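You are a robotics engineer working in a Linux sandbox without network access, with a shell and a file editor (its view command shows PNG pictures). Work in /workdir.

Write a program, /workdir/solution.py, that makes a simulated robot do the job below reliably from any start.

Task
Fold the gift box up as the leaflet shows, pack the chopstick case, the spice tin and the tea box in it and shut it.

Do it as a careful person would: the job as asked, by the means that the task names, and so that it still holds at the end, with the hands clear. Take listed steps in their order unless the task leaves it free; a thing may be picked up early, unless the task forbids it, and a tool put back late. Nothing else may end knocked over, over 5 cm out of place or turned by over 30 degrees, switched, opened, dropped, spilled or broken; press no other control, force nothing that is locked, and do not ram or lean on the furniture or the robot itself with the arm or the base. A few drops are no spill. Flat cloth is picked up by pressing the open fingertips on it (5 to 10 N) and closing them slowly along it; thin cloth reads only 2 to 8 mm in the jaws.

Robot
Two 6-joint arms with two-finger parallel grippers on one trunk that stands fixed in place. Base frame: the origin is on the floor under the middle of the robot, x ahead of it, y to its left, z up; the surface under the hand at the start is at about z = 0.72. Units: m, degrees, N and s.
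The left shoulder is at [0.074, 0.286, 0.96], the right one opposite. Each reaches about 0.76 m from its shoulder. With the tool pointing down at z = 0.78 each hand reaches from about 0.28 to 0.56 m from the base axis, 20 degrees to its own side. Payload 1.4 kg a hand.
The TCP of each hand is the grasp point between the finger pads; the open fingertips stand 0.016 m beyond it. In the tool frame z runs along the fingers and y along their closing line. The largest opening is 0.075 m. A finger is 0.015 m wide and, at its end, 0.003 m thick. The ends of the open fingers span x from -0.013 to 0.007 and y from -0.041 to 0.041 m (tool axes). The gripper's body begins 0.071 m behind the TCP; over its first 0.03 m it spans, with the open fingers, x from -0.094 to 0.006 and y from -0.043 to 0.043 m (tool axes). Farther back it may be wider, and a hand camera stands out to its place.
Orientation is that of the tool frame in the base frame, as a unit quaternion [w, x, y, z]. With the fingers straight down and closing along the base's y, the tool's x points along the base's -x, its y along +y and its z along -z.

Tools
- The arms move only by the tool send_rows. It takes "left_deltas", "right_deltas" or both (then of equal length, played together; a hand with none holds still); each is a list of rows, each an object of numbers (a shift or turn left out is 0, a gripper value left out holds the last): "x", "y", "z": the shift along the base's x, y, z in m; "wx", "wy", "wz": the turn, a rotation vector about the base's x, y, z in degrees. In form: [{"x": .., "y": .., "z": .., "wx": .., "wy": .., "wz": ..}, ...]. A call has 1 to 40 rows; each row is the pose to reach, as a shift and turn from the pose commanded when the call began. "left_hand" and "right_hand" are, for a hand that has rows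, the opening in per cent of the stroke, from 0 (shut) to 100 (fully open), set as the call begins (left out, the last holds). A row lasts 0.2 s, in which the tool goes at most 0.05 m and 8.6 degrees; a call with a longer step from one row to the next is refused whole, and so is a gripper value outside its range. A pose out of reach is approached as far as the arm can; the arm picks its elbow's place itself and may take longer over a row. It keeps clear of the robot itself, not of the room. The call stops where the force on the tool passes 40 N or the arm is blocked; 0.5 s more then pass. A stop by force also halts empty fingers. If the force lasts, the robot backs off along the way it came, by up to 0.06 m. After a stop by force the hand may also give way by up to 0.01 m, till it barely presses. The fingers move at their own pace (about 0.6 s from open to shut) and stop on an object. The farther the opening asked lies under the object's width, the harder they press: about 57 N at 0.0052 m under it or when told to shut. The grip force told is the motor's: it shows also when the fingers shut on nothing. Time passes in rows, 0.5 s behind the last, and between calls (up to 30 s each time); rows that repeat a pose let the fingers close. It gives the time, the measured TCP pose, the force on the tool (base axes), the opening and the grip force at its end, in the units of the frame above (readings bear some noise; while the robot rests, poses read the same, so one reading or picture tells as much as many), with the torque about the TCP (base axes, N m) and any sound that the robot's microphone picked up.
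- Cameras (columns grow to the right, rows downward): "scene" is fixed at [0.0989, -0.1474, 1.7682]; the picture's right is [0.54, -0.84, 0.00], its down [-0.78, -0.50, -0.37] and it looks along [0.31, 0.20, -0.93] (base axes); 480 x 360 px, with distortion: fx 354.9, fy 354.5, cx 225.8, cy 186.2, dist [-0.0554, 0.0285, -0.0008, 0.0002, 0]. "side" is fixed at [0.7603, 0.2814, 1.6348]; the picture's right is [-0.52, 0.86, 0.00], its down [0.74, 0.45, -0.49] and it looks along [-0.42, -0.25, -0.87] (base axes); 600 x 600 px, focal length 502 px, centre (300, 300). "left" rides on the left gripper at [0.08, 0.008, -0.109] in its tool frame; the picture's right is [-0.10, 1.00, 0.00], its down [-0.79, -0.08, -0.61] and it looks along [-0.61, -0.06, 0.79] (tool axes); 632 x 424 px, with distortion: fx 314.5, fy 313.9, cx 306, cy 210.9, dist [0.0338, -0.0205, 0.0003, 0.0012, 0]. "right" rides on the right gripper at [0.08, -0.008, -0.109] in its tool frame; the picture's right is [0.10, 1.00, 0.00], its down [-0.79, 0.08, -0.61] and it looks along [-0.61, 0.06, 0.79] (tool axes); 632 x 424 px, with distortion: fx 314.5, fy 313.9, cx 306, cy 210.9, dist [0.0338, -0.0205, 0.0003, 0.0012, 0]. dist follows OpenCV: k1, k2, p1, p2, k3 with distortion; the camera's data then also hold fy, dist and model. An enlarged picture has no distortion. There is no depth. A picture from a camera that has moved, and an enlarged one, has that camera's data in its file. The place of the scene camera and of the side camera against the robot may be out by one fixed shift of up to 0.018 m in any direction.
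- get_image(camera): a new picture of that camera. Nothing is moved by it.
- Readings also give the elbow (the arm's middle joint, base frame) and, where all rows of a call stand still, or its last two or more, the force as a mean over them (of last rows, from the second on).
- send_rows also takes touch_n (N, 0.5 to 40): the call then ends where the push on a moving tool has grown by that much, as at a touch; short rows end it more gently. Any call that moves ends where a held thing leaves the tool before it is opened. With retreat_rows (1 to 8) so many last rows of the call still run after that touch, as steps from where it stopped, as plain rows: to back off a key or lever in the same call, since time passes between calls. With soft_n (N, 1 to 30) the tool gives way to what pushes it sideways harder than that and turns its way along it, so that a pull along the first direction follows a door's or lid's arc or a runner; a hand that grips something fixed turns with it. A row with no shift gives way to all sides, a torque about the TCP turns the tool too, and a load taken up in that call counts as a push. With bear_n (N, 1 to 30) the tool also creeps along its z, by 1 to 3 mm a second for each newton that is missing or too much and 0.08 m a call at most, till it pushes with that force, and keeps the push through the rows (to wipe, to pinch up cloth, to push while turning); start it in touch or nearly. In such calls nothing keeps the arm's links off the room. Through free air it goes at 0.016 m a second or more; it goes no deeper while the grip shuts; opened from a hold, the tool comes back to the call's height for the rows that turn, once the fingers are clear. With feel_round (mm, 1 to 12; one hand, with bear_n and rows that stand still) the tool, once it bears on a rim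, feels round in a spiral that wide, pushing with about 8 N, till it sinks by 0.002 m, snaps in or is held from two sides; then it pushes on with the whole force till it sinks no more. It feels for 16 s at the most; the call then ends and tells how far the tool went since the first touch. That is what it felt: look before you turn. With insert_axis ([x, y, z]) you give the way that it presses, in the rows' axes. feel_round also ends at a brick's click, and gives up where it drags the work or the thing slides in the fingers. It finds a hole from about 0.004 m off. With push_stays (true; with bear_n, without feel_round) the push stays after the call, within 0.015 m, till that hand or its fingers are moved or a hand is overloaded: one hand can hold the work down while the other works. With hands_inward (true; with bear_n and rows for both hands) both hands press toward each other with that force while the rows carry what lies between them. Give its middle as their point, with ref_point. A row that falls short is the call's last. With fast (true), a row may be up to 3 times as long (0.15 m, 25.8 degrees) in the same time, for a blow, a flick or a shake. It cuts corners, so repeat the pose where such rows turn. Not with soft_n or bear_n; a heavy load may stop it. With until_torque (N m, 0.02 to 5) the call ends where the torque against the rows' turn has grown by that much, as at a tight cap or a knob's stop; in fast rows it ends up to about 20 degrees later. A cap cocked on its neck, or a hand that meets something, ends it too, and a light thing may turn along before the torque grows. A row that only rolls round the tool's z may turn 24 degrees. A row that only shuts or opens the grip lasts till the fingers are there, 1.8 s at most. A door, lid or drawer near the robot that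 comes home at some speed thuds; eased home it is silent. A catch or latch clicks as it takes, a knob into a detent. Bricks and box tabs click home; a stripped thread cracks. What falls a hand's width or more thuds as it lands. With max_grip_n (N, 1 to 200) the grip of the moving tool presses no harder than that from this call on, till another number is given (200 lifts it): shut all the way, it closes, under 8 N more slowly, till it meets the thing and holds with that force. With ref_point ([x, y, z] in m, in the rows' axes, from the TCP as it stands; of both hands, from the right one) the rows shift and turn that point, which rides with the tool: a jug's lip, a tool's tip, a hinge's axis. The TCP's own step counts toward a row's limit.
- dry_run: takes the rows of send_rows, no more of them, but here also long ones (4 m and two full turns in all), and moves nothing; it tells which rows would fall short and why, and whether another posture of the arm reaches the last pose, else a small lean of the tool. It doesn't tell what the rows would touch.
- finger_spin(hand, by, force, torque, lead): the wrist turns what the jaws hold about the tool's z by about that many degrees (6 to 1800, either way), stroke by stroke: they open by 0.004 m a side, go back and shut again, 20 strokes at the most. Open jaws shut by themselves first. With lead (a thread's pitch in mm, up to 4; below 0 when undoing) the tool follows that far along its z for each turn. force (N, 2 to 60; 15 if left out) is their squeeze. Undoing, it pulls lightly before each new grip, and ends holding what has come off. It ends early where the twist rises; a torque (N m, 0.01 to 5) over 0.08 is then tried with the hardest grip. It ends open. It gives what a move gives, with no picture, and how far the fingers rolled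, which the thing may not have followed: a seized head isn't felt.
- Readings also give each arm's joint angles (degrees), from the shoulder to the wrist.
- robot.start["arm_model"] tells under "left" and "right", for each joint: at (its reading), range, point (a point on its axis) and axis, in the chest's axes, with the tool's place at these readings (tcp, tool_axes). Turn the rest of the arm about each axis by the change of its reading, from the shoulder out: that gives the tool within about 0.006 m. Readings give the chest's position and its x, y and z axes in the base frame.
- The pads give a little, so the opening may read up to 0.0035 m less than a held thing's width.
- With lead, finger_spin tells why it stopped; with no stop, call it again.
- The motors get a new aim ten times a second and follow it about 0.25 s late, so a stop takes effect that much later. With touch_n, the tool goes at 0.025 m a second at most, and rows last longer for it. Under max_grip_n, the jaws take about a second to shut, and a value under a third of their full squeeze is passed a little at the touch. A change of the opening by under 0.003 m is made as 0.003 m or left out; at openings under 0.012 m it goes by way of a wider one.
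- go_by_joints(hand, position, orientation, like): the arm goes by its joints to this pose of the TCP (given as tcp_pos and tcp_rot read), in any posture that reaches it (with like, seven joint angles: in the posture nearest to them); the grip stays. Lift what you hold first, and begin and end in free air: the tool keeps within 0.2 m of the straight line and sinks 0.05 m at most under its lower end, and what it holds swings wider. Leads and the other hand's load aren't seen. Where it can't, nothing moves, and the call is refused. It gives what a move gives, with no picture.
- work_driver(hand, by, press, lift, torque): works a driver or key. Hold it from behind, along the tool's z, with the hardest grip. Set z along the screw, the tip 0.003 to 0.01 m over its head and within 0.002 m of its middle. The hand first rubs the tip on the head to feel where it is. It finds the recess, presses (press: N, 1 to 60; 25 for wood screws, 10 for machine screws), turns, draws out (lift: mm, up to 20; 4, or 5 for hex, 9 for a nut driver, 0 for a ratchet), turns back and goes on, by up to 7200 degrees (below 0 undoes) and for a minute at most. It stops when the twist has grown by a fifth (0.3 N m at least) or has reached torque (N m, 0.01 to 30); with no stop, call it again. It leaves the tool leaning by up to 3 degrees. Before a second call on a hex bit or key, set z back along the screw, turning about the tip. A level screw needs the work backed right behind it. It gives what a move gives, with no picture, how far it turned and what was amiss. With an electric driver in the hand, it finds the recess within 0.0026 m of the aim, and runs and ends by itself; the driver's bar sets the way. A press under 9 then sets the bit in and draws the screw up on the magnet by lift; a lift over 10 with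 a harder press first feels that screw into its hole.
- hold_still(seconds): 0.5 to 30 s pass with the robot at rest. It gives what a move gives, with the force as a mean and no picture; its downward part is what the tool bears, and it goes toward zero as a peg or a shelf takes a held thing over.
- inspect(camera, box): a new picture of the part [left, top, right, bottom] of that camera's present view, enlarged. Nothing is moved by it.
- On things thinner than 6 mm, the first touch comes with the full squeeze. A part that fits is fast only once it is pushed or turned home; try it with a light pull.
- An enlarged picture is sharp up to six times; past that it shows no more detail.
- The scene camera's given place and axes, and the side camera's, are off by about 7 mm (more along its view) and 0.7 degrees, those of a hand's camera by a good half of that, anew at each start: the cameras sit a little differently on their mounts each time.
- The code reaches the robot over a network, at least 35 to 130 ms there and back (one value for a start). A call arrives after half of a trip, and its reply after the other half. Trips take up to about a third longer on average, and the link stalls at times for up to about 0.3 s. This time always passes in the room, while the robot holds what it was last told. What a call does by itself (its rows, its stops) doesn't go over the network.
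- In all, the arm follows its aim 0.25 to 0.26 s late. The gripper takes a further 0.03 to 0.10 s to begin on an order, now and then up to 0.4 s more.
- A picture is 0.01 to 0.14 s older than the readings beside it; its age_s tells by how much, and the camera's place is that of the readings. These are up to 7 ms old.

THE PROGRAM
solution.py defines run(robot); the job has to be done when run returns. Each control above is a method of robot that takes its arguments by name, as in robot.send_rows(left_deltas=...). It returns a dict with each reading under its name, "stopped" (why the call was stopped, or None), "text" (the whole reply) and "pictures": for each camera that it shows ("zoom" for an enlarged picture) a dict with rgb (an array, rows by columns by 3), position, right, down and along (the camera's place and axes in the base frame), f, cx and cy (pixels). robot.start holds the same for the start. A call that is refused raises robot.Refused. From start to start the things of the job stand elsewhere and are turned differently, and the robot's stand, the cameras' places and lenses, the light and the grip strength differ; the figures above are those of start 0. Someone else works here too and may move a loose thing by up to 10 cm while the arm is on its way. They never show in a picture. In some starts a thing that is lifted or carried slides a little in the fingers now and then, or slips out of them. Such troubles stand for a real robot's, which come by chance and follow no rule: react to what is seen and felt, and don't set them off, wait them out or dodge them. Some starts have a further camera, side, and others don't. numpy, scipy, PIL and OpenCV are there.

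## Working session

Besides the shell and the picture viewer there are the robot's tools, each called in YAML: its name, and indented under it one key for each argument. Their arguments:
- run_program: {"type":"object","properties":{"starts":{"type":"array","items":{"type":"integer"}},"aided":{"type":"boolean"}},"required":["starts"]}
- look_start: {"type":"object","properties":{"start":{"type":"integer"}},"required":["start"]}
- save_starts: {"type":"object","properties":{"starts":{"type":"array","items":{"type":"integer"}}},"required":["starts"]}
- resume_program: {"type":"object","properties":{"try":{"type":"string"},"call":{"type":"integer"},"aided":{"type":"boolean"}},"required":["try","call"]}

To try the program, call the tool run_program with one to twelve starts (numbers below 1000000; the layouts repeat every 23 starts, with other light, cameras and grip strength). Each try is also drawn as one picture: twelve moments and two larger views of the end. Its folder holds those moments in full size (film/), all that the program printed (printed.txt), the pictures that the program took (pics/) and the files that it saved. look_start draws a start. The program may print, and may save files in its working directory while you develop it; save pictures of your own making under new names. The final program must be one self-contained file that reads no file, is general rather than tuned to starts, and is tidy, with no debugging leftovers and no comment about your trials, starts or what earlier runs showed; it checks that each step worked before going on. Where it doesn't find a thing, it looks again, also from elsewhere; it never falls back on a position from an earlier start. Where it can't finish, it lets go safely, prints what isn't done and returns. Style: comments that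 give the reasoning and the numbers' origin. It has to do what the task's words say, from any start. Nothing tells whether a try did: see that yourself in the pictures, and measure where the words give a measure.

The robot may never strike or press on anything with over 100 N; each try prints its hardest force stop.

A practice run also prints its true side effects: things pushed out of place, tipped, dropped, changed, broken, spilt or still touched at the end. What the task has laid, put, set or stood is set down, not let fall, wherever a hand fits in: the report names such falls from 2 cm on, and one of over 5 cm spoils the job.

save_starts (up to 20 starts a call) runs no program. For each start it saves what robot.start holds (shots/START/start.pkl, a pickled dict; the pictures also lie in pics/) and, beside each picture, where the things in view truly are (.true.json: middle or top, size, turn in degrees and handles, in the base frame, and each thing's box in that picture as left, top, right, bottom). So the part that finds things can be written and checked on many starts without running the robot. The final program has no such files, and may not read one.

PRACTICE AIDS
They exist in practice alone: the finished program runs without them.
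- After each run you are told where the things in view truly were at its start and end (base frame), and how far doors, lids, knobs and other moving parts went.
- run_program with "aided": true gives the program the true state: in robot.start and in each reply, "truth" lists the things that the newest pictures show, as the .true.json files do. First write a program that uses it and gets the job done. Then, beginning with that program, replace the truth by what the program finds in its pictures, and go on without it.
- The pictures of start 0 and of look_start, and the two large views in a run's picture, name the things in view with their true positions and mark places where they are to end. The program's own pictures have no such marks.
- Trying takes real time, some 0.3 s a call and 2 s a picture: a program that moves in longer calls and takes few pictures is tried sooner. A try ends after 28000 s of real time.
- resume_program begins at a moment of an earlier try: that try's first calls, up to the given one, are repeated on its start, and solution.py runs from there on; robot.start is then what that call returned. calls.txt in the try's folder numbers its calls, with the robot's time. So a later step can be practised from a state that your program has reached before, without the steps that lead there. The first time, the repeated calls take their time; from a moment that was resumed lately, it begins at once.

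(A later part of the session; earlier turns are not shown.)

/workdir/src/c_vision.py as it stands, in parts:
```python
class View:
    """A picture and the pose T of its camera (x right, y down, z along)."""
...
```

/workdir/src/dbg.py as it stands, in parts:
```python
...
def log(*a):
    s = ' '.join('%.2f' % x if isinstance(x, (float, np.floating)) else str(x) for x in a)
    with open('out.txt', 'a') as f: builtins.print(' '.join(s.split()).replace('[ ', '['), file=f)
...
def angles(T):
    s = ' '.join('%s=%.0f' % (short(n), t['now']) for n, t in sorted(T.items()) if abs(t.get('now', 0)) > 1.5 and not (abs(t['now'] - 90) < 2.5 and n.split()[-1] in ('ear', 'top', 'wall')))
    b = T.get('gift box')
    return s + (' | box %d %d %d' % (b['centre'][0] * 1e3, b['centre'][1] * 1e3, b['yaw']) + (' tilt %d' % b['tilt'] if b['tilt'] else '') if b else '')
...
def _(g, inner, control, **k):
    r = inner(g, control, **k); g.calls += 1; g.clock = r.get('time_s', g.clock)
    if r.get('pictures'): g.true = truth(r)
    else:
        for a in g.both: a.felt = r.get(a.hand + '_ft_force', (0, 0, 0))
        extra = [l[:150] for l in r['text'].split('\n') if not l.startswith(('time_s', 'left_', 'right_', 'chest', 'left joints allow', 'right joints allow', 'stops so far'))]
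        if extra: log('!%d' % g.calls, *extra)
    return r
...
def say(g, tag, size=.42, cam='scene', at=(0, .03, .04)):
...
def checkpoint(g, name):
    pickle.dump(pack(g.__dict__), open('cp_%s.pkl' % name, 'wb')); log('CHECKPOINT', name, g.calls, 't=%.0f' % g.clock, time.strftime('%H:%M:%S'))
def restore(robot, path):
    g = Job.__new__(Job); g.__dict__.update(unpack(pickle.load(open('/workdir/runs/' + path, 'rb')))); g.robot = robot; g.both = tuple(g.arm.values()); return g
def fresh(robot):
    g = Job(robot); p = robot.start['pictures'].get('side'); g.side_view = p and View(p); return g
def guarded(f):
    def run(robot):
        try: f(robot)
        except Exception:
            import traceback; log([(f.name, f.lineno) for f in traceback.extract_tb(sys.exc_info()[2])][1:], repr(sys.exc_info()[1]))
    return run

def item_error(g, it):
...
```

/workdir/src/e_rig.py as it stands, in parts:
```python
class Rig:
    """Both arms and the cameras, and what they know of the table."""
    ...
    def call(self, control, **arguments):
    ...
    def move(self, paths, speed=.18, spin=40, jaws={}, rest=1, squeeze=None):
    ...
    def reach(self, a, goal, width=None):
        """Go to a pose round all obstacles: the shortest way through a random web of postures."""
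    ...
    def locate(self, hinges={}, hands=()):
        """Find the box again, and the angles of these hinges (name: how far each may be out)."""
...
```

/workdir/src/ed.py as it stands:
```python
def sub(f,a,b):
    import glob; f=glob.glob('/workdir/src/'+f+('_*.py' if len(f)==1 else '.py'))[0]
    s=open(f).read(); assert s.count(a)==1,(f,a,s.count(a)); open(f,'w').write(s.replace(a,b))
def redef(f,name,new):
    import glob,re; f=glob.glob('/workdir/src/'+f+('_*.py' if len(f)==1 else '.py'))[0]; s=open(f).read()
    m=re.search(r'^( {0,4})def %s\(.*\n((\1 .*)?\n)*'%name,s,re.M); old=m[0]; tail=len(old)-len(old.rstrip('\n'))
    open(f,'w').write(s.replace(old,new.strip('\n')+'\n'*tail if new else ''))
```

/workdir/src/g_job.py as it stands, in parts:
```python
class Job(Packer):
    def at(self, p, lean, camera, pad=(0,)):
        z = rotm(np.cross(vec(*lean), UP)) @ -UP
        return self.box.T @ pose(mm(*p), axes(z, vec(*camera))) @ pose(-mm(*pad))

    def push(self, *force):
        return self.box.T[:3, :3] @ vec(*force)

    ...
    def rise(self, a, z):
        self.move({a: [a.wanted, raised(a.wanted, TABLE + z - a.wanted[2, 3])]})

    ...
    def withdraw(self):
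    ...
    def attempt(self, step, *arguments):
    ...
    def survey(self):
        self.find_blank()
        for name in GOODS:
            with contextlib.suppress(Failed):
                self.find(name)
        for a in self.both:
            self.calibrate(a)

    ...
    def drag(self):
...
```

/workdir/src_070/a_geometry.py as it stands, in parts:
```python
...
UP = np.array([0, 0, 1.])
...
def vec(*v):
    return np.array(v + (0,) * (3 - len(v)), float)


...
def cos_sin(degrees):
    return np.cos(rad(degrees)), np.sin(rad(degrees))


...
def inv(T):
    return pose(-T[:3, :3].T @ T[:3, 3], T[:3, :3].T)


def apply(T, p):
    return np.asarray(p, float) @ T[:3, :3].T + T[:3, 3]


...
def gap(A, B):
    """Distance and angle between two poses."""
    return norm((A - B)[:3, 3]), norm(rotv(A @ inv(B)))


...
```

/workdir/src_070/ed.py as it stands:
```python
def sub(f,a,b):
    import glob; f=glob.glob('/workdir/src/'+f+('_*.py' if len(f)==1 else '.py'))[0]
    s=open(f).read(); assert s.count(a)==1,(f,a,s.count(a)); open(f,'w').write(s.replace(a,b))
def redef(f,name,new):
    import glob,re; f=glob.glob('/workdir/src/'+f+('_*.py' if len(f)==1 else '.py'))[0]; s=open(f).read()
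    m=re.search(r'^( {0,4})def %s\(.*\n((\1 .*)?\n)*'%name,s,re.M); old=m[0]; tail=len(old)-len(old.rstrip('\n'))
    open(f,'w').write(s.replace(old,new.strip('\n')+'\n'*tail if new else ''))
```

```bash
cd /workdir && S='[025]' FROM='CHECKPOINT drag' src/l locate; S=1 FROM='CHECKPOINT drag' src/l locate;  S=3 FROM='CHECKPOINT drag' TO='T edges' src/l locate; S=17 FROM='CHECKPOINT drag' TO='T edges' src/l locate;  sed -n '/T sides/,$p' runs/076_start3/out.txt | grep -v " 0 0.00" | head -12; S=17 FROM='CHECKPOINT pack' src/l
```

```text
== 076_start0
CHECKPOINT drag 108 t=188 10:13:16
#115 lifted 15 L [2 245 39] e[-2 -22 -7] R [-2 153 -2] e[-2 5 -4]
#124 lifted 3 L [3 263 44] e[-1 -4 -3] R [-4 154 -2] e[-4 6 -4]
#134 lifted 16 L [27 17 -1] e[-1 -8 -3] R [28 -74 44] e[-4 25 -8]
#143 lifted 15 L [27 17 -1] e[-1 -7 -3] R [29 -74 45] e[-3 25 -7]
#152 lifted 18 L [27 16 -1] e[-1 -8 -3] R [27 -75 41] e[-5 24 -11]
#161 lifted 15 L [27 16 0] e[0 -8 -2] R [30 -73 45] e[-2 26 -7]
#170 lifted 17 L [26 15 0] e[-2 -9 -2] R [26 -67 44] e[-5 32 -8]
[('run', 1413), ('edges', 1057), ('raise_edge', 1051)] Failed('the edge slips off the finger')
== 076_start2
CHECKPOINT drag 95 t=160 10:12:56
#102 lifted 14 L [0 154 -1] e[0 6 -3] R [0 242 39] e[4 -24 -8]
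#111 lifted 14 L [0 153 -1] e[0 5 -3] R [0 242 39] e[4 -24 -8]
#120 lifted 14 L [0 154 -1] e[0 6 -3] R [0 242 38] e[3 -24 -8]
#129 lifted 14 L [1 154 -1] e[1 6 -3] R [-1 243 37] e[3 -23 -9]
#138 lifted 3 L [1 153 -1] e[1 5 -3] R [-1 262 41] e[3 -5 -6]
#148 lifted 14 L [-32 -72 47] e[0 27 -5] R [-27 18 -2] e[1 -6 -4]
#157 lifted 17 L [-27 -68 45] e[5 31 -7] R [-25 21 -2] e[3 -4 -4]
#166 lifted 16 L [-31 -73 45] e[1 26 -7] R [-26 23 -2] e[2 -1 -4]
#175 lifted 16 L [-31 -72 45] e[1 26 -7] R [-27 20 -2] e[0 -4 -4]
#184 lifted 17 L [-27 -69 45] e[5 30 -7] R [-26 22 -2] e[2 -2 -4]
[('run', 1413), ('edges', 1057), ('raise_edge', 1051)] Failed('the edge slips off the finger')
== 076_start5
CHECKPOINT drag 115 t=192 10:13:21
#122 lifted 15 L [5 155 -1] e[5 7 -3] R [2 243 38] e[6 -23 -9]
#131 lifted 14 L [4 155 -2] e[4 7 -4] R [3 243 38] e[7 -24 -9]
#140 lifted 15 L [4 155 -2] e[4 7 -4] R [2 243 38] e[6 -24 -9]
#149 lifted 14 L [3 154 -2] e[3 6 -4] R [2 243 38] e[6 -23 -9]
#158 lifted 14 L [4 154 -2] e[3 6 -4] R [4 243 37] e[7 -24 -9]
[('run', 1413), ('edges', 1055), ('raise_edge', 1051)] Failed('the edge slips off the finger')
== 076_start1
CHECKPOINT drag 97 t=168 10:12:54
#104 lifted -2 L [2 265 46] e[-2 -2 -1] R [-4 153 -3] e[-3 5 -5]
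#114 lifted 16 L [26 17 -2] e[-2 -7 -4] R [28 -72 43] e[-4 27 -9]
#123 lifted 16 L [28 18 -1] e[0 -6 -3] R [27 -75 42] e[-4 24 -9]
#132 lifted 1 L [28 16 -1] e[0 -8 -3] R [31 -95 48] e[-1 4 -4]
CHECKPOINT edges 134 t=244 10:14:17
#143 arc L [19 -41 177] e[1 0 1] R [20 -21 24] e[2 -3 -8] | bw=107 fw=148 lfe=-14 lid=10 rfe=-14 tf=32 | box 400 -54 1
#146 low L [17 96 30] e[-1 0 -1] R [19 -20 24] e[2 -3 -8] | bw=50 fw=148 lfe=-14 rfe=-14 tf=26 | box 400 -54 1
#148 over L [18 16 34] e[0 -1 2] R [20 -20 23] e[2 -3 -9] | bw=140 fw=148 lfe=-16 lid=-22 rfe=-16 rlw=-5 tf=19 | box 400 -54 1
CHECKPOINT walls 154 t=304 10:15:29
#162 shifted right 8 R [-46 32 43] e[1 2 1] w2
#175 shifted right 11 R [-12 -50 43] e[0 0 1] w2
CHECKPOINT shift 180 t=353 10:16:25
#188 ear L [-56 46 19] e[0 -1 0] R [32 -17 0] e[2 -5 -4] w60 | bw=67 fw=82 lbe=156 lfe=-6 lid=-10 rfe=-6 | box 419 -2 -91
#192 round L [-71 -44 25] e[5 2 3] w42 R [32 -16 0] e[2 -4 -4] w60 | bw=67 fw=82 lfe=122 rfe=-6 | box 419 -1 -91
!194 left hand out of reach, approached as far as the arm can: row 1 (row 1: the arm would meet the other arm; short by 0.007 m and 0.0 degrees)
[('run', 1416), ('ears', 1174), ('pinch_over', 1140), ('move', 591), ('play', 615)] Failed('a hand fell short')
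== 076_start3
CHECKPOINT drag 101 t=158 10:13:35
#108 lifted -3 L [3 149 -2] e[3 1 -4] R [-1 267 43] e[3 1 -3]
#118 lifted -1 L [-32 -102 49] e[0 -4 -3] R [-26 20 -2] e[2 -4 -4]
CHECKPOINT edges 120 t=207 10:14:23
== 076_start17
CHECKPOINT drag 103 t=165 10:13:16
#110 lifted -3 L [6 147 -4] e[6 -1 -6] R [0 266 42] e[4 0 -5]
#120 lifted -3 L [-27 -104 47] e[5 -5 -4] R [-24 19 -3] e[4 -5 -5]
CHECKPOINT edges 122 t=214 10:14:05
CHECKPOINT sides 286 t=539 10:21:30
#287 spot spice tin 0.26 21 0.31 [4. -2. 7.]
#290 spot spice tin 0.36 36 0.47 [-2. -3. 0.]
width 43.70
#296 taken R [404 -1 29] e[2 1 1] w44
#297 locate 230 0.84 err [1.5 0.9 0.6]
#298 over R [-34 -5 79] e[-3 -5 -4] w44
#301 put R [-33 2 5] e[-2 2 1] w52
#304 locate 232 0.85 err [1.1 0.6 0.3]
#305 spot spice tin -0.07 23 0.36 [-2. 1. 10.]
pack: the spice tin is not to be seen
#310 spot spice tin -0.06 21 0.33 [-2. 0. 10.]
== 076_start17
CHECKPOINT pack 368 t=668 10:23:14
#370 locate 185 0.74 err [-1.1 -2.7 0. ] lfe 95/90
#379 round L [-52 71 200] e[0 1 -5] w1 R [68 53 123] e[-2 -3 0] w42 | lid=-10 rlw=117 tf=18 | box 435 0 -96
#383 pinch L [-52 72 199] e[0 1 -6] w1 R [50 65 122] e[1 2 -1] w11 | lid=-12 rlw=172 tf=20 | box 432 0 -96
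#394 locate 242 0.65 err [-1.3 -0.8 0.2] lid -3 tf 15 rlw 91
#396 locate 159 0.69 err [-1.1 -1.3 -0.1] lid -3/-9
[('run', 1419), ('wing', 1275), ('pinch_over', 1133), ('reach', 657)] Failed('the left hand cannot reach')
```

```bash
cd /workdir/src
python3 - <<'E'
from ed import *
sub('dbg','''        except Exception:
            import traceback; log([(f.name, f.lineno) for f in traceback.extract_tb(sys.exc_info()[2])][1:], repr(sys.exc_info()[1]))
''','''        except Exception:
            import traceback; log([(f.name, f.lineno) for f in traceback.extract_tb(sys.exc_info()[2])][1:], repr(sys.exc_info()[1]))
        with contextlib.suppress(Exception): Rig.last.withdraw()
''')
sub('dbg',"    r = inner(g, control, **k); g.calls += 1;","    Rig.last = g; r = inner(g, control, **k); g.calls += 1;")
E
cat >> dbg.py <<'E'
def closeup(g, a, tag, half=40):
    v = View(g.robot.start['pictures'][a.hand]) if False else None
    p = apply(inv(a.eye), (0, 0, 0)); u = np.array([310, 211]) + 314 * p[:2] / p[2]
    r = g.call('inspect', camera=a.hand, box=np.r_[u - (1.5 * half, half), u + (1.5 * half, half)].astype(int).tolist())
    with open('log.pkl', 'ab') as f: pickle.dump(dict(tag=tag, n=g.calls, pic=r['pictures']['zoom']), f)
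    say(g, tag + ' ' + angles(g.true) + ' f%s' % (g.box.T[:3, :3].T @ a.felt).round(), 0)
E
cat > x2.py <<'E'
def raise_edge(self, lifter, x, hinge, length, hold):
        holder, out, camera = self.arm[-lifter.s], vec(0, np.sign(hinge)), vec(-np.sign(self.box.T[1, 1]))
        def finger(r, z):
            return self.at(vec(x, hinge, z) + (r + 3) * out, 10 * out - 6 * camera, camera - .1 * out, (4,))
        def held(shift, z):
            return self.at(vec(x, hold, z) + shift * out, 40 * out, camera)
        def force(outward, up):
            return self.push(*outward * out + up * UP)
        for _ in range(1):
            self.reach(holder, held(0, 15), 0)
            self.reach(lifter, finger(length + 5, 20), 0)
            self.locate()
            foot = finger(length + 5, 0)
            self.move({holder: [held(0, 2), (held(0, 2), force(0, -7))], lifter: [foot, (foot, force(0, -8))]}, .03)
            closeup(self, lifter, 'down')
            self.move({holder: (held(8, 2), force(7, -9))}, .015)
            closeup(self, lifter, 'drag')
            self.move({holder: (held(5, 2), force(7, -18)), lifter: (foot, force(-8, -8))})
            closeup(self, lifter, 'load')
            self.move({lifter: (finger(length + 4, .5), force(-8, -3))})
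            closeup(self, lifter, 'half')
            for c, n in map(cos_sin, (0, 11)):
                self.move({lifter: (finger(length * c + 4, length * n + 1), force(-8 * c, 2 - 8 * n))}, .03)
                closeup(self, lifter, 'up')
@guarded
def run(robot):
    g = restore(robot, '076_start5/cp_drag.pkl')
    s = np.sign(g.box.T[1, 1])
    raise_edge(g, g.arm[-s], 0, 227.6, 55.2, 143)
E
./b x2.py
```

```text
(no output)
```

resume_program:
  try: "076_start5"
  call: 115
  aided: true

```text
start 5: the program ran to its end; ended at 232 s after 23 calls; force stops 0; side effects: none; picture: runs/077_start5/film.png
truly, at the start (base frame, m): gift box middle [0.355, -0.066, 0.721], turned -177.0 degrees; chopstick case middle [0.447, 0.12, 0.728], turned 0.0 degrees; gift box inside top [0.356, -0.07, 0.722], turned -177.0 degrees; spice tin middle [0.294, -0.393, 0.729], turned -86.0 degrees; tea box middle [0.413, -0.488, 0.729], turned 20.0 degrees; gift box tuck flap middle [0.368, -0.321, 0.721], turned to -0.0 degrees (shut 90.0, open 0.0); gift box right lid wing middle [0.258, -0.245, 0.721], turned to 0.0 degrees (shut 90.0, open 0.0); gift box lid middle [0.364, -0.239, 0.721], turned to -0.0 degrees (shut 90.0, open 0.0); gift box right front ear middle [0.238, 0.014, 0.721], turned to -0.0 degrees (shut 90.0, open 0.0); gift box right outer wall middle [0.233, -0.072, 0.721], turned to -0.0 degrees (shut 90.0, open 0.0); gift box front wall middle [0.351, 0.021, 0.721], turned to 0.0 degrees (shut 90.0, open 0.0); gift box right wall top middle [0.2, -0.074, 0.721], turned to -0.0 degrees (shut 90.0, open 0.0); gift box right inner wall middle [0.167, -0.075, 0.721], turned to -0.0 degrees (shut 90.0, open 0.0); gift box right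 back ear middle [0.246, -0.157, 0.721], turned to 0.0 degrees (shut 90.0, open 0.0); gift box back wall middle [0.36, -0.153, 0.721], turned to -0.0 degrees (shut 90.0, open 0.0); gift box left lid wing middle [0.469, -0.235, 0.721], turned to 0.0 degrees (shut 90.0, open 0.0)
truly, at the end (base frame, m): gift box middle [0.385, 0.019, 0.721], turned -178.0 degrees; chopstick case middle [0.453, 0.371, 0.728], turned 0.0 degrees; gift box inside top [0.385, 0.015, 0.722], turned -178.0 degrees; spice tin middle [0.532, -0.373, 0.729], turned -1.0 degrees; tea box middle [0.413, -0.488, 0.729], turned 20.0 degrees; gift box tuck flap middle [0.395, -0.236, 0.721], turned to 0.0 degrees (shut 90.0, open 0.0); gift box right lid wing middle [0.286, -0.159, 0.721], turned to 0.1 degrees (shut 90.0, open 0.0); gift box right front ear middle [0.269, 0.1, 0.721], turned to 0.1 degrees (shut 90.0, open 0.0)
truly, parts that move: gift box tuck flap turns from 90 (shut) to 0 (open) degrees: -0 at the start, -0 to 13.9 on the way, 0 at the end; gift box right lid wing turns from 90 (shut) to 0 (open) degrees: 0 at the start, 0 to 0.1 on the way, 0.1 at the end; gift box lid turns from 90 (shut) to 0 (open) degrees: -0 at the start, -0 to -0 on the way, 0 at the end; gift box right front ear turns from 90 (shut) to 0 (open) degrees: -0 at the start, -0 to 0.1 on the way, 0.1 at the end; gift box right outer wall turns from 90 (shut) to 0 (open) degrees: -0 at the start, -0 to -0 on the way, -0 at the end; gift box front wall turns from 90 (shut) to 0 (open) degrees: 0 at the start, 0 to 0 on the way, -0 at the end; gift box right wall top turns from 90 (shut) to 0 (open) degrees: -0 at the start, -0 to -0 on the way, 0 at the end; gift box right inner wall turns from 90 (shut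) to 0 (open) degrees: -0 at the start, -0 to -0 on the way, -0 at the end
```

```bash
cd /workdir && src/l; python3 dev/sheet.py 077 3 480 down drag load half up
```

```text
== 077_start5
#118 locate 251 0.87 err [0.8 -0.1 0.2]
#120 down | box 386 26 -178 f[-2. -1. 10.] L [2 142 1] e[1 0 -1] R [-1 292 -1] e[3 1 -1]
#122 drag | box 386 19 -178 f[-1. -1. 12.] L [2 154 1] e[1 3 -1] R [-1 292 -1] e[3 1 -1]
#124 load | box 386 19 -178 f[2. 6. 15.] L [5 154 -2] e[5 6 -4] R [-1 288 -1] e[3 -3 -2]
#126 half | box 386 19 -178 f[-1. 8. 9.] L [5 154 -2] e[5 6 -4] R [-1 290 -1] e[3 -1 -2]
#128 up | box 386 19 -178 f[1. 10. 2.] L [5 154 -2] e[5 6 -4] R [-2 290 0] e[2 -1 -2]
#130 up tf=14 | box 386 19 -178 f[1. 8. -3.] L [5 154 -2] e[5 6 -4] R [-1 287 12] e[3 -2 0]
```

View /workdir/dev/t.png

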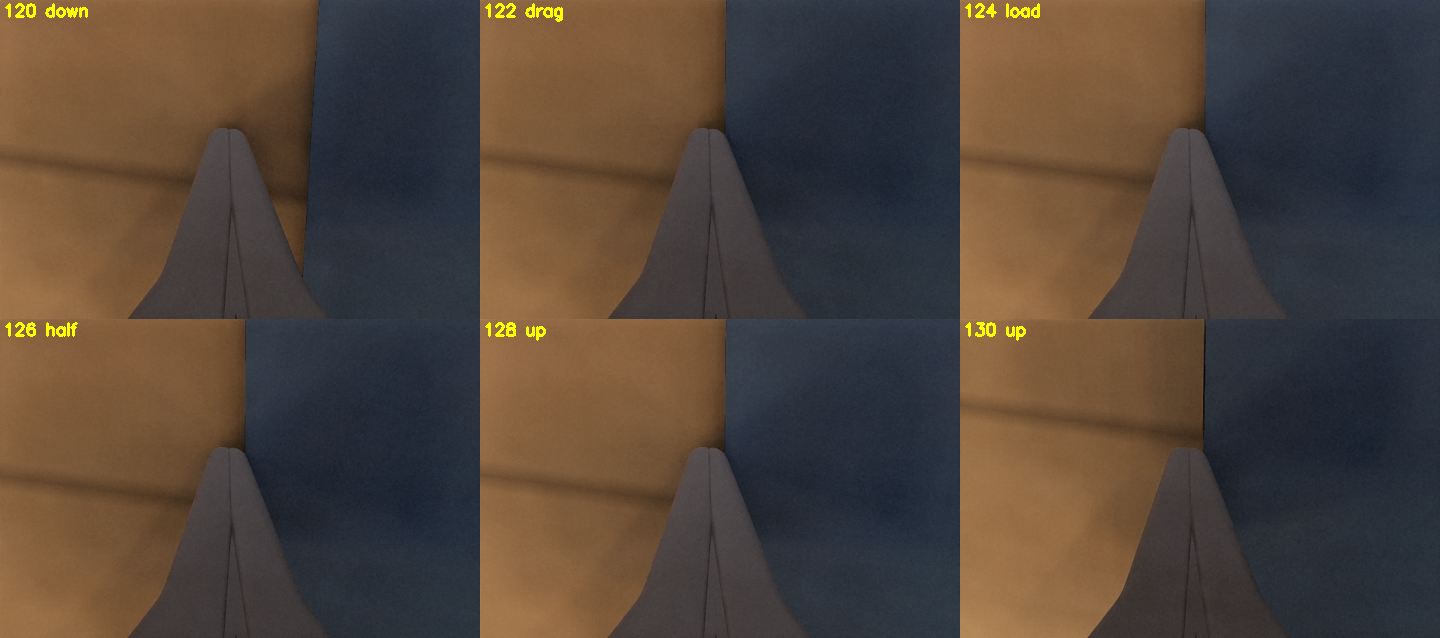

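```bash
cd /workdir/src && cat > x2.py <<'E'
def raise_edge(self, lifter, x, hinge, length, hold, variant):
        holder, out, camera = self.arm[-lifter.s], vec(0, np.sign(hinge)), vec(-np.sign(self.box.T[1, 1]))
        def finger(r, z):
            return self.at(vec(x, hinge, z) + (r + 3) * out, 10 * out - 6 * camera, camera - .1 * out, (4,))
        def held(shift, z):
            return self.at(vec(x, hold, z) + shift * out, 40 * out, camera)
        def force(outward, up):
            return self.push(*outward * out + up * UP)
        res = []
        for v in variant:
            self.reach(holder, held(0, 15), 0)
            self.reach(lifter, finger(length + 5, 20), 0)
            self.locate(); B = self.box.T
            foot = finger(length + 5, 0)
            self.move({holder: [held(0, 2), (held(0, 2), force(0, -7))], lifter: [foot, (foot, force(0, -8))]}, .03)
            d = 11 if v == 'C' else 8
            self.move({holder: (held(d, 2), force(7, -9))}, .015)
            self.move({holder: (held(d - 3, 2), force(7, -18)), lifter: (foot, force(-8, -8))})
            if v in 'BC':
                self.move({lifter: (finger(length + 4, .5), force(-8, -3))})
                self.move({lifter: (finger(length + 4, 1), force(-8, 2))})
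            self.move({lifter: [(finger(length * c + 4, length * n + 1), force(-8 * c, 2 - 8 * n)) for c, n in map(cos_sin, (0, 9))]}, .03)
            short = -1e3 * (lifter.tip - lifter.wanted)[:3, 3] @ force(1, 0)
            closeup(self, lifter, v)
            self.move({holder: (held(5, 2), force(0, -10)), lifter: [lifter.wanted, finger(length + 15, 20)]}, .06)
            self.rise(holder, .02)
            self.locate()
            res.append('%s%.0f(%.0f)' % (v, short, 1e3 * gap(B, self.box.T)[0]))
        log('RES', hinge, *res)
@guarded
def run(robot):
    g = fresh(robot)
    g.survey(); checkpoint(g, 'cal')
    g.attempt(g.clear); checkpoint(g, 'clear')
    g.drag(); checkpoint(g, 'drag')
    s = np.sign(g.box.T[1, 1])
    for _ in range(3):
        raise_edge(g, g.arm[-s], 0, 227.6, 55.2, 143, 'ABC')
        raise_edge(g, g.arm[s], 28 * s, -56, 61.6, 29, 'ABC')
E
./b x2.py
```

```text
(no output)
```

run_program:
  starts: [0,2,5,6]

```text
start 0: the program ran to its end; ended at 517 s after 333 calls; force stops 0; side effects: none; picture: runs/078_start0/film.png
truly, at the start (base frame, m): gift box middle [0.45, -0.078, 0.721], turned 14.0 degrees; chopstick case middle [0.241, 0.301, 0.728], turned 122.0 degrees; gift box inside top [0.449, -0.075, 0.722], turned 14.0 degrees; spice tin middle [0.323, -0.272, 0.729], turned -18.0 degrees; tea box middle [0.417, -0.412, 0.729], turned -19.0 degrees; gift box left lid wing middle [0.306, 0.066, 0.721], turned to 0.0 degrees (shut 90.0, open 0.0); gift box left back ear middle [0.32, -0.022, 0.721], turned to 0.0 degrees (shut 90.0, open 0.0); gift box lid middle [0.409, 0.09, 0.721], turned to -0.0 degrees (shut 90.0, open 0.0); gift box left front ear middle [0.36, -0.188, 0.721], turned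 to -0.0 degrees (shut 90.0, open 0.0); gift box left wall top middle [0.299, -0.115, 0.721], turned to 0.0 degrees (shut 90.0, open 0.0); gift box left outer wall middle [0.331, -0.107, 0.721], turned to -0.0 degrees (shut 90.0, open 0.0); gift box back wall middle [0.429, 0.006, 0.721], turned to -0.0 degrees (shut 90.0, open 0.0); gift box left inner wall middle [0.267, -0.123, 0.721], turned to 0.0 degrees (shut 90.0, open 0.0); gift box tuck flap middle [0.389, 0.17, 0.721], turned to -0.0 degrees (shut 90.0, open 0.0); gift box front wall middle [0.471, -0.163, 0.721], turned to 0.0 degrees (shut 90.0, open 0.0); gift box right lid wing middle [0.512, 0.116, 0.721], turned to 0.0 degrees (shut 90.0, open 0.0)
truly, at the end (base frame, m): gift box middle [0.414, -0.036, 0.721], turned 2.0 degrees; chopstick case middle [0.365, 0.37, 0.728], turned 180.0 degrees; gift box inside top [0.414, -0.032, 0.722], turned 2.0 degrees; spice tin middle [0.546, -0.369, 0.729], turned 0.0 degrees; tea box middle [0.417, -0.412, 0.729], turned -19.0 degrees; gift box tuck flap middle [0.405, 0.22, 0.721], turned to 0.0 degrees (shut 90.0, open 0.0); gift box left lid wing middle [0.302, 0.135, 0.721], turned to 0.1 degrees (shut 90.0, open 0.0)
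truly, parts that move: gift box left lid wing turns from 90 (shut) to 0 (open) degrees: 0 at the start, 0 to 0.1 on the way, 0.1 at the end; gift box left back ear turns from 90 (shut) to 0 (open) degrees: 0 at the start, 0 to 0.1 on the way, 0.1 at the end; gift box lid turns from 90 (shut) to 0 (open) degrees: -0 at the start, -0 to -0 on the way, -0 at the end; gift box left front ear turns from 90 (shut) to 0 (open) degrees: -0 at the start, -0 to -0 on the way, 0 at the end; gift box left wall top turns from 90 (shut) to 0 (open) degrees: 0 at the start, 0 to 0 on the way, 0 at the end; gift box left outer wall turns from 90 (shut) to 0 (open) degrees: -0 at the start, -0 to 0.2 on the way, 0 at the end; gift box back wall turns from 90 (shut) to 0 (open) degrees: -0 at the start, -0 to -0 on the way, -0 at the end; gift box left inner wall turns from 90 (shut) to 0 (open) degrees: 0 at the start, 0 to 0 on the way, 0 at the end

start 2: the program ran to its end; ended at 457 s after 314 calls; force stops 0; side effects: none; picture: runs/078_start2/film.png
truly, at the start (base frame, m): gift box middle [0.433, -0.024, 0.721], turned -174.0 degrees; chopstick case middle [0.48, 0.209, 0.728], turned 40.0 degrees; gift box inside top [0.433, -0.028, 0.722], turned -174.0 degrees; spice tin middle [0.451, -0.385, 0.729], turned -95.0 degrees; tea box middle [0.365, -0.458, 0.729], turned 43.0 degrees; gift box right lid wing middle [0.348, -0.209, 0.721], turned to 0.0 degrees (shut 90.0, open 0.0); gift box right back ear middle [0.33, -0.122, 0.721], turned to 0.0 degrees (shut 90.0, open 0.0); gift box tuck flap middle [0.462, -0.278, 0.721], turned to -0.0 degrees (shut 90.0, open 0.0); gift box lid middle [0.453, -0.196, 0.721], turned to -0.0 degrees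 (shut 90.0, open 0.0); gift box back wall middle [0.443, -0.111, 0.721], turned to -0.0 degrees (shut 90.0, open 0.0); gift box right inner wall middle [0.246, -0.045, 0.721], turned to 0.0 degrees (shut 90.0, open 0.0); gift box right wall top middle [0.279, -0.042, 0.721], turned to 0.0 degrees (shut 90.0, open 0.0); gift box right outer wall middle [0.312, -0.038, 0.721], turned to -0.0 degrees (shut 90.0, open 0.0); gift box left lid wing middle [0.558, -0.185, 0.721], turned to 0.0 degrees (shut 90.0, open 0.0); gift box left back ear middle [0.555, -0.096, 0.721], turned to 0.0 degrees (shut 90.0, open 0.0); gift box front wall middle [0.423, 0.062, 0.721], turned to 0.0 degrees (shut 90.0, open 0.0)
truly, at the end (base frame, m): gift box middle [0.412, 0.029, 0.721], turned -178.0 degrees; chopstick case middle [0.473, 0.374, 0.728], turned 0.0 degrees; gift box inside top [0.412, 0.025, 0.722], turned -178.0 degrees; spice tin middle [0.451, -0.385, 0.729], turned -95.0 degrees; tea box middle [0.365, -0.458, 0.729], turned 43.0 degrees; gift box tuck flap middle [0.421, -0.226, 0.721], turned to 0.0 degrees (shut 90.0, open 0.0); gift box right lid wing middle [0.312, -0.149, 0.721], turned to 0.1 degrees (shut 90.0, open 0.0)
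truly, parts that move: gift box right lid wing turns from 90 (shut) to 0 (open) degrees: 0 at the start, 0 to 0.1 on the way, 0.1 at the end; gift box right back ear turns from 90 (shut) to 0 (open) degrees: 0 at the start, 0 to 0 on the way, 0 at the end; gift box tuck flap turns from 90 (shut) to 0 (open) degrees: -0 at the start, -0 to 11.6 on the way, 0 at the end; gift box lid turns from 90 (shut) to 0 (open) degrees: -0 at the start, -0 to -0 on the way, -0 at the end; gift box back wall turns from 90 (shut) to 0 (open) degrees: -0 at the start, -0 to -0 on the way, -0 at the end; gift box right inner wall turns from 90 (shut) to 0 (open) degrees: 0 at the start, 0 to 0 on the way, 0 at the end; gift box right wall top turns from 90 (shut) to 0 (open) degrees: 0 at the start, 0 to 0 on the way, 0 at the end; gift box right outer wall turns from 90 (shut) to 0 (open) degrees: -0 at the start, -0 to 0.1 on the way, 0 at the end

start 5: the program ran to its end; ended at 501 s after 332 calls; force stops 0; side effects: none; picture: runs/078_start5/film.png
truly, at the start (base frame, m): gift box middle [0.355, -0.066, 0.721], turned -177.0 degrees; chopstick case middle [0.447, 0.12, 0.728], turned 0.0 degrees; gift box inside top [0.356, -0.07, 0.722], turned -177.0 degrees; spice tin middle [0.294, -0.393, 0.729], turned -86.0 degrees; tea box middle [0.413, -0.488, 0.729], turned 20.0 degrees; gift box tuck flap middle [0.368, -0.321, 0.721], turned to -0.0 degrees (shut 90.0, open 0.0); gift box right lid wing middle [0.258, -0.245, 0.721], turned to 0.0 degrees (shut 90.0, open 0.0); gift box lid middle [0.364, -0.239, 0.721], turned to -0.0 degrees (shut 90.0, open 0.0); gift box right front ear middle [0.238, 0.014, 0.721], turned to -0.0 degrees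 (shut 90.0, open 0.0); gift box right outer wall middle [0.233, -0.072, 0.721], turned to -0.0 degrees (shut 90.0, open 0.0); gift box front wall middle [0.351, 0.021, 0.721], turned to 0.0 degrees (shut 90.0, open 0.0); gift box right wall top middle [0.2, -0.074, 0.721], turned to -0.0 degrees (shut 90.0, open 0.0); gift box right inner wall middle [0.167, -0.075, 0.721], turned to -0.0 degrees (shut 90.0, open 0.0); gift box right back ear middle [0.246, -0.157, 0.721], turned to 0.0 degrees (shut 90.0, open 0.0); gift box back wall middle [0.36, -0.153, 0.721], turned to -0.0 degrees (shut 90.0, open 0.0); gift box left lid wing middle [0.469, -0.235, 0.721], turned to 0.0 degrees (shut 90.0, open 0.0)
truly, at the end (base frame, m): gift box middle [0.395, 0.005, 0.721], turned -177.0 degrees; chopstick case middle [0.453, 0.37, 0.728], turned -1.0 degrees; gift box inside top [0.395, 0.001, 0.722], turned -177.0 degrees; spice tin middle [0.533, -0.372, 0.729], turned -1.0 degrees; tea box middle [0.413, -0.488, 0.729], turned 20.0 degrees; gift box tuck flap middle [0.41, -0.251, 0.721], turned to 0.0 degrees (shut 90.0, open 0.0); gift box right lid wing middle [0.299, -0.175, 0.721], turned to 0.1 degrees (shut 90.0, open 0.0)
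truly, parts that move: gift box tuck flap turns from 90 (shut) to 0 (open) degrees: -0 at the start, -0 to 11.9 on the way, 0 at the end; gift box right lid wing turns from 90 (shut) to 0 (open) degrees: 0 at the start, 0 to 0.1 on the way, 0.1 at the end; gift box lid turns from 90 (shut) to 0 (open) degrees: -0 at the start, -0 to -0 on the way, 0 at the end; gift box right front ear turns from 90 (shut) to 0 (open) degrees: -0 at the start, -0 to -0 on the way, 0 at the end; gift box right outer wall turns from 90 (shut) to 0 (open) degrees: -0 at the start, -0 to 0.1 on the way, 0 at the end; gift box front wall turns from 90 (shut) to 0 (open) degrees: 0 at the start, 0 to 10.7 on the way, 0 at the end; gift box right wall top turns from 90 (shut) to 0 (open) degrees: -0 at the start, -0 to -0 on the way, 0 at the end; gift box right inner wall turns from 90 (shut) to 0 (open) degrees: -0 at the start, -0 to -0 on the way, 0 at the end

start 6: the program ran to its end; ended at 543 s after 360 calls; force stops 0; side effects: none; picture: runs/078_start6/film.png
truly, at the start (base frame, m): gift box middle [0.535, 0.062, 0.721], turned 64.0 degrees; chopstick case middle [0.534, 0.348, 0.728], turned -128.0 degrees; gift box inside top [0.531, 0.063, 0.722], turned 64.0 degrees; spice tin middle [0.404, -0.322, 0.729], turned 117.0 degrees; tea box middle [0.478, -0.229, 0.729], turned -178.0 degrees; gift box tuck flap middle [0.305, 0.174, 0.721], turned to -0.0 degrees (shut 90.0, open 0.0); gift box lid middle [0.38, 0.137, 0.721], turned to -0.0 degrees (shut 90.0, open 0.0); gift box left lid wing middle [0.332, 0.043, 0.721], turned to 0.0 degrees (shut 90.0, open 0.0); gift box right lid wing middle [0.425, 0.233, 0.721], turned to 0.0 degrees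 (shut 90.0, open 0.0); gift box back wall middle [0.457, 0.1, 0.721], turned to -0.0 degrees (shut 90.0, open 0.0); gift box left inner wall middle [0.453, -0.108, 0.721], turned to 0.0 degrees (shut 90.0, open 0.0); gift box left back ear middle [0.409, -0.003, 0.721], turned to 0.0 degrees (shut 90.0, open 0.0); gift box left wall top middle [0.467, -0.078, 0.721], turned to 0.0 degrees (shut 90.0, open 0.0); gift box right back ear middle [0.508, 0.201, 0.721], turned to 0.0 degrees (shut 90.0, open 0.0); gift box left outer wall middle [0.482, -0.048, 0.721], turned to -0.0 degrees (shut 90.0, open 0.0); gift box left front ear middle [0.562, -0.078, 0.721], turned to -0.0 degrees (shut 90.0, open 0.0)
truly, at the end (base frame, m): gift box middle [0.429, -0.023, 0.721], turned 2.0 degrees; chopstick case middle [0.541, 0.37, 0.728], turned 180.0 degrees; gift box inside top [0.429, -0.019, 0.722], turned 2.0 degrees; spice tin middle [0.405, -0.371, 0.729], turned 180.0 degrees; tea box middle [0.524, -0.376, 0.729], turned 177.0 degrees; gift box tuck flap middle [0.422, 0.232, 0.721], turned to 0.0 degrees (shut 90.0, open 0.0); gift box left lid wing middle [0.318, 0.148, 0.721], turned to 0.1 degrees (shut 90.0, open 0.0); gift box left front ear middle [0.318, -0.112, 0.721], turned to 0.0 degrees (shut 90.0, open 0.0)
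truly, parts that move: gift box tuck flap turns from 90 (shut) to 0 (open) degrees: -0 at the start, -0 to 12.9 on the way, 0 at the end; gift box lid turns from 90 (shut) to 0 (open) degrees: -0 at the start, -0 to -0 on the way, 0 at the end; gift box left lid wing turns from 90 (shut) to 0 (open) degrees: 0 at the start, 0 to 0.1 on the way, 0.1 at the end; gift box right lid wing turns from 90 (shut) to 0 (open) degrees: 0 at the start, 0 to 0.1 on the way, 0.1 at the end; gift box back wall turns from 90 (shut) to 0 (open) degrees: -0 at the start, -0 to -0 on the way, -0 at the end; gift box left inner wall turns from 90 (shut) to 0 (open) degrees: 0 at the start, 0 to 0.1 on the way, 0.1 at the end; gift box left back ear turns from 90 (shut) to 0 (open) degrees: 0 at the start, 0 to 0.1 on the way, 0.1 at the end; gift box left wall top turns from 90 (shut) to 0 (open) degrees: 0 at the start, -0.1 to 0 on the way, -0.1 at the end
```

```bash
cd /workdir && grep -E "RES|Failed|^!" runs/078*/out.txt | cut -c10-200
```

```text
start0/out.txt:RES 227.60 A3(1) B2(2) C4(0)
start0/out.txt:RES -56 A1(4) B3(2) C43(3)
start0/out.txt:RES 227.60 A3(3) B3(3) C1(4)
start0/out.txt:RES -56 A45(5) B8(2) C4(1)
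start0/out.txt:RES 227.60 A5(1) B2(3) C3(1)
start0/out.txt:RES -56 A41(3) B3(3) C3(2)
start2/out.txt:RES 227.60 A3(4) B2(3) C3(2)
start2/out.txt:RES -56 A3(4) B3(4) C3(3)
start2/out.txt:RES 227.60 A3(4) B3(4) C2(3)
start2/out.txt:RES -56 A3(6) B5(3) C5(2)
start2/out.txt:RES 227.60 A3(3) B4(3) C3(2)
start2/out.txt:RES -56 A3(3) B4(3) C3(2)
start5/out.txt:RES 227.60 A2(5) B3(5) C2(4)
start5/out.txt:RES -56 A1(3) B3(2) C2(2)
start5/out.txt:RES 227.60 A2(6) B3(6) C3(4)
start5/out.txt:RES -56 A1(5) B1(3) C3(2)
start5/out.txt:RES 227.60 A3(5) B3(6) C3(5)
start5/out.txt:RES -56 A1(5) B2(5) C3(1)
start6/out.txt:!92 stopped in row 9 (right hand): the held thing left the tool; the commanded pose is now the measured one
start6/out.txt:RES 227.60 A2(5) B1(7) C4(4)
start6/out.txt:RES -56 A1(5) B5(3) C3(4)
start6/out.txt:RES 227.60 A2(6) B4(3) C4(3)
start6/out.txt:RES -56 A2(4) B4(3) C4(3)
start6/out.txt:RES 227.60 A3(4) B2(5) C4(5)
start6/out.txt:RES -56 A2(2) B4(4) C5(1)
```

```bash
cd /workdir/src && grep -h "T drag" ../runs/078*/out.txt; cat > x2.py <<'E'
def raise_edge(self, lifter, x, hinge, length, hold, variant):
        holder, out, camera = self.arm[-lifter.s], vec(0, np.sign(hinge)), vec(-np.sign(self.box.T[1, 1]))
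        def finger(r, z, lean=10):
            return self.at(vec(x, hinge, z) + (r + 3) * out, lean * out - 6 * camera, camera - .1 * out, (4,))
        def held(shift, z):
            return self.at(vec(x, hold, z) + shift * out, 40 * out, camera)
        def force(outward, up):
            return self.push(*outward * out + up * UP)
        for N, roll in variant:
            self.reach(holder, held(0, 15), 0)
            self.reach(lifter, finger(length + 5, 20), 0)
            self.locate(); B = self.box.T
            foot = finger(length + 5, 0)
            self.move({holder: [held(0, 2), (held(0, 2), force(0, -7))], lifter: [foot, (foot, force(0, -8))]}, .03)
            self.move({holder: (held(8, 2), force(7, -9))}, .015)
            self.move({holder: (held(5, 2), force(N - 1, -18)), lifter: (foot, force(-N, -8))})
            for d in 0, 4, 8, 11, 14, 17, 21, 26, 33:
                c, n = cos_sin(d)
                self.move({lifter: (finger(length * c + 4, length * n + 1, 10 - min(roll, 3 * d)), force(-N * c, 2 - N * n))}, .03)
                closeup(self, lifter, 'v%d,%d %d' % (N, roll, d), 20)
                if gap(lifter.tip, lifter.wanted)[0] > .018: break
            self.move({holder: (held(5, 2), force(0, -10)), lifter: [lifter.wanted, finger(length + 15, 40)]}, .06)
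            self.rise(holder, .02)
            if d == 33: return
@guarded
def run(robot):
    g = restore(robot, '076_start5/cp_drag.pkl')
    s = np.sign(g.box.T[1, 1])
    V = (8, 0), (8, 25), (12, 0)
    raise_edge(g, g.arm[-s], 0, 227.6, 55.2, 143, V)
    raise_edge(g, g.arm[s], 28 * s, -56, 61.6, 29, V)
E
./b x2.py
```

```text
CHECKPOINT drag 98 t=173 10:32:27
CHECKPOINT drag 79 t=134 10:31:56
CHECKPOINT drag 97 t=166 10:32:29
CHECKPOINT drag 125 t=203 10:33:04
```

resume_program:
  try: "076_start5"
  call: 115
  aided: true

```text
start 5: the program ran to its end; ended at 333 s after 117 calls; force stops 0; side effects: none; picture: runs/079_start5/film.png
truly, at the start (base frame, m): gift box middle [0.355, -0.066, 0.721], turned -177.0 degrees; chopstick case middle [0.447, 0.12, 0.728], turned 0.0 degrees; gift box inside top [0.356, -0.07, 0.722], turned -177.0 degrees; spice tin middle [0.294, -0.393, 0.729], turned -86.0 degrees; tea box middle [0.413, -0.488, 0.729], turned 20.0 degrees; gift box tuck flap middle [0.368, -0.321, 0.721], turned to -0.0 degrees (shut 90.0, open 0.0); gift box right lid wing middle [0.258, -0.245, 0.721], turned to 0.0 degrees (shut 90.0, open 0.0); gift box lid middle [0.364, -0.239, 0.721], turned to -0.0 degrees (shut 90.0, open 0.0); gift box right front ear middle [0.238, 0.014, 0.721], turned to -0.0 degrees (shut 90.0, open 0.0); gift box right outer wall middle [0.233, -0.072, 0.721], turned to -0.0 degrees (shut 90.0, open 0.0); gift box front wall middle [0.351, 0.021, 0.721], turned to 0.0 degrees (shut 90.0, open 0.0); gift box right wall top middle [0.2, -0.074, 0.721], turned to -0.0 degrees (shut 90.0, open 0.0); gift box right inner wall middle [0.167, -0.075, 0.721], turned to -0.0 degrees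 (shut 90.0, open 0.0); gift box right back ear middle [0.246, -0.157, 0.721], turned to 0.0 degrees (shut 90.0, open 0.0); gift box back wall middle [0.36, -0.153, 0.721], turned to -0.0 degrees (shut 90.0, open 0.0); gift box left lid wing middle [0.469, -0.235, 0.721], turned to 0.0 degrees (shut 90.0, open 0.0)
truly, at the end (base frame, m): gift box middle [0.388, 0.01, 0.721], turned -177.0 degrees; chopstick case middle [0.453, 0.371, 0.728], turned 0.0 degrees; gift box inside top [0.388, 0.006, 0.722], turned -177.0 degrees; spice tin middle [0.532, -0.373, 0.729], turned -1.0 degrees; tea box middle [0.413, -0.488, 0.729], turned 20.0 degrees; gift box tuck flap middle [0.402, -0.245, 0.727], turned to 12.1 degrees (shut 90.0, open 0.0); gift box right lid wing middle [0.292, -0.17, 0.721], turned to 0.1 degrees (shut 90.0, open 0.0)
truly, parts that move: gift box tuck flap turns from 90 (shut) to 0 (open) degrees: -0 at the start, -0 to 33.5 on the way, 12.1 at the end; gift box right lid wing turns from 90 (shut) to 0 (open) degrees: 0 at the start, 0 to 0.1 on the way, 0.1 at the end; gift box lid turns from 90 (shut) to 0 (open) degrees: -0 at the start, -0 to -0 on the way, -0 at the end; gift box right front ear turns from 90 (shut) to 0 (open) degrees: -0 at the start, -0 to 0.1 on the way, 0.1 at the end; gift box right outer wall turns from 90 (shut) to 0 (open) degrees: -0 at the start, -0 to 0.1 on the way, 0 at the end; gift box front wall turns from 90 (shut) to 0 (open) degrees: 0 at the start, 0 to 30.3 on the way, 10 at the end; gift box right wall top turns from 90 (shut) to 0 (open) degrees: -0 at the start, -0 to -0 on the way, 0 at the end; gift box right inner wall turns from 90 (shut) to 0 (open) degrees: -0 at the start, -0 to -0 on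 the way, -0 at the end
```

```bash
cd /workdir && src/l locate; python3 dev/sheet.py 079 6 260 v
```

```text
== 079_start5
#123 v8,0 0 tf=2 | box 386 19 -178 f[-3. 9. -3.] L [5 155 -1] e[5 7 -3] R [-1 289 1] e[3 -1 0]
#125 v8,0 4 tf=6 | box 386 19 -178 f[-3. 9. -2.] L [5 155 -1] e[5 7 -3] R [-1 289 4] e[3 -1 -1]
#127 v8,0 8 tf=10 | box 386 19 -178 f[-3. 9. -3.] L [5 155 -1] e[5 7 -3] R [-1 288 8] e[3 -2 -1]
#129 v8,0 11 tf=12 | box 386 19 -178 f[-3. 7. -2.] L [5 155 -1] e[5 7 -3] R [0 288 10] e[4 -2 -2]
#131 v8,0 14 | box 386 19 -178 f[-2. -1. -3.] L [5 155 -1] e[5 7 -3] R [3 256 12] e[7 -33 -3]
#141 v8,25 0 tf=4 | box 387 13 -177 f[-3. 9. -3.] L [3 153 -2] e[3 5 -4] R [-1 288 3] e[3 -2 1]
#143 v8,25 4 tf=8 | box 387 13 -177 f[-4. 6. -3.] L [3 153 -2] e[3 5 -4] R [-1 286 6] e[3 -4 1]
#145 v8,25 8 | box 387 13 -177 f[5. 0. 2.] L [3 153 -2] e[3 6 -4] R [0 263 16] e[4 -27 7]
#155 v12,0 0 tf=4 | box 388 8 -177 f[-4. 12. -3.] L [2 155 -1] e[2 7 -3] R [-1 286 3] e[3 -4 1]
#157 v12,0 4 tf=7 | box 388 8 -177 f[-4. 12. -3.] L [2 155 -1] e[2 7 -3] R [-1 285 6] e[3 -5 0]
#159 v12,0 8 tf=9 | box 388 8 -177 f[-3. 12. -3.] L [2 155 -1] e[2 7 -3] R [-1 285 8] e[3 -5 -1]
#161 v12,0 11 tf=12 | box 388 8 -177 f[-4. 11. -2.] L [2 155 -1] e[2 7 -3] R [-1 284 11] e[3 -5 -1]
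#163 v12,0 14 tf=14 | box 388 8 -177 f[-3. 11. -2.] L [2 155 -1] e[2 7 -3] R [-1 284 12] e[3 -4 -3]
#165 v12,0 17 tf=15 | box 388 8 -177 f[-3. 11. -2.] L [2 155 -1] e[2 7 -3] R [0 284 13] e[4 -4 -4]
#167 v12,0 21 tf=22 | box 388 8 -177 f[0. 11. -2.] L [2 155 -1] e[2 7 -3] R [-1 282 19] e[3 -5 -2]
#169 v12,0 26 tf=26 | box 388 8 -177 f[-1. 10. -1.] L [2 155 -1] e[2 7 -3] R [-1 280 24] e[3 -5 -2]
#171 v12,0 33 tf=34 | box 388 8 -177 f[-0. 10. 0.] L [2 155 -1] e[2 7 -3] R [0 277 30] e[4 -5 -2]
#182 v8,0 0 | box 390 9 -177 f[2. -3. 1.] L [-33 -102 5] e[-1 23 3] R [-27 19 -1] e[1 -5 -3]
#192 v8,25 0 | box 389 10 -177 f[4. -11. 1.] L [-32 -121 3] e[0 4 2] R [-27 19 -2] e[1 -5 -4]
#194 v8,25 4 fw=9 | box 389 8 -177 f[-4. -1. -2.] L [-30 -117 11] e[2 8 6] R [-27 21 -2] e[1 -3 -4]
#196 v8,25 8 | box 389 8 -177 f[-5. 2. -2.] L [-37 -89 27] e[-6 35 17] R [-27 21 -2] e[1 -3 -4]
#206 v12,0 0 fw=5 | box 389 11 -177 f[4. -15. 2.] L [-34 -121 7] e[-2 4 5] R [-26 17 -1] e[2 -7 -3]
#208 v12,0 4 fw=10 | box 389 11 -177 f[-2. -9. -4.] L [-33 -121 12] e[-2 4 6] R [-26 17 -1] e[2 -7 -3]
#210 v12,0 8 fw=12 | box 389 11 -177 f[-3. -10. -2.] L [-33 -121 14] e[-1 3 4] R [-26 17 -1] e[2 -7 -3]
#212 v12,0 11 fw=12 | box 389 11 -177 f[-2. -10. -2.] L [-33 -121 14] e[-1 3 1] R [-26 17 -1] e[2 -7 -3]
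#214 v12,0 14 fw=15 | box 389 11 -177 f[-2. -11. -3.] L [-33 -120 17] e[-2 3 1] R [-26 17 -1] e[2 -7 -3]
#216 v12,0 17 fw=17 | box 389 11 -177 f[-1. -10. -3.] L [-33 -119 19] e[-1 3 -1] R [-26 17 -1] e[2 -7 -3]
#218 v12,0 21 fw=20 | box 389 11 -177 f[-2. -10. -2.] L [-33 -118 22] e[-1 3 -2] R [-26 17 -1] e[2 -7 -3]
#220 v12,0 26 fw=27 | box 389 11 -177 f[0. -11. -1.] L [-33 -116 28] e[-1 3 0] R [-26 17 -1] e[2 -7 -3]
#222 v12,0 33 fw=30 | box 389 11 -177 f[-1. -10. 0.] L [-33 -113 32] e[-1 2 -3] R [-26 17 -1] e[2 -7 -3]
```

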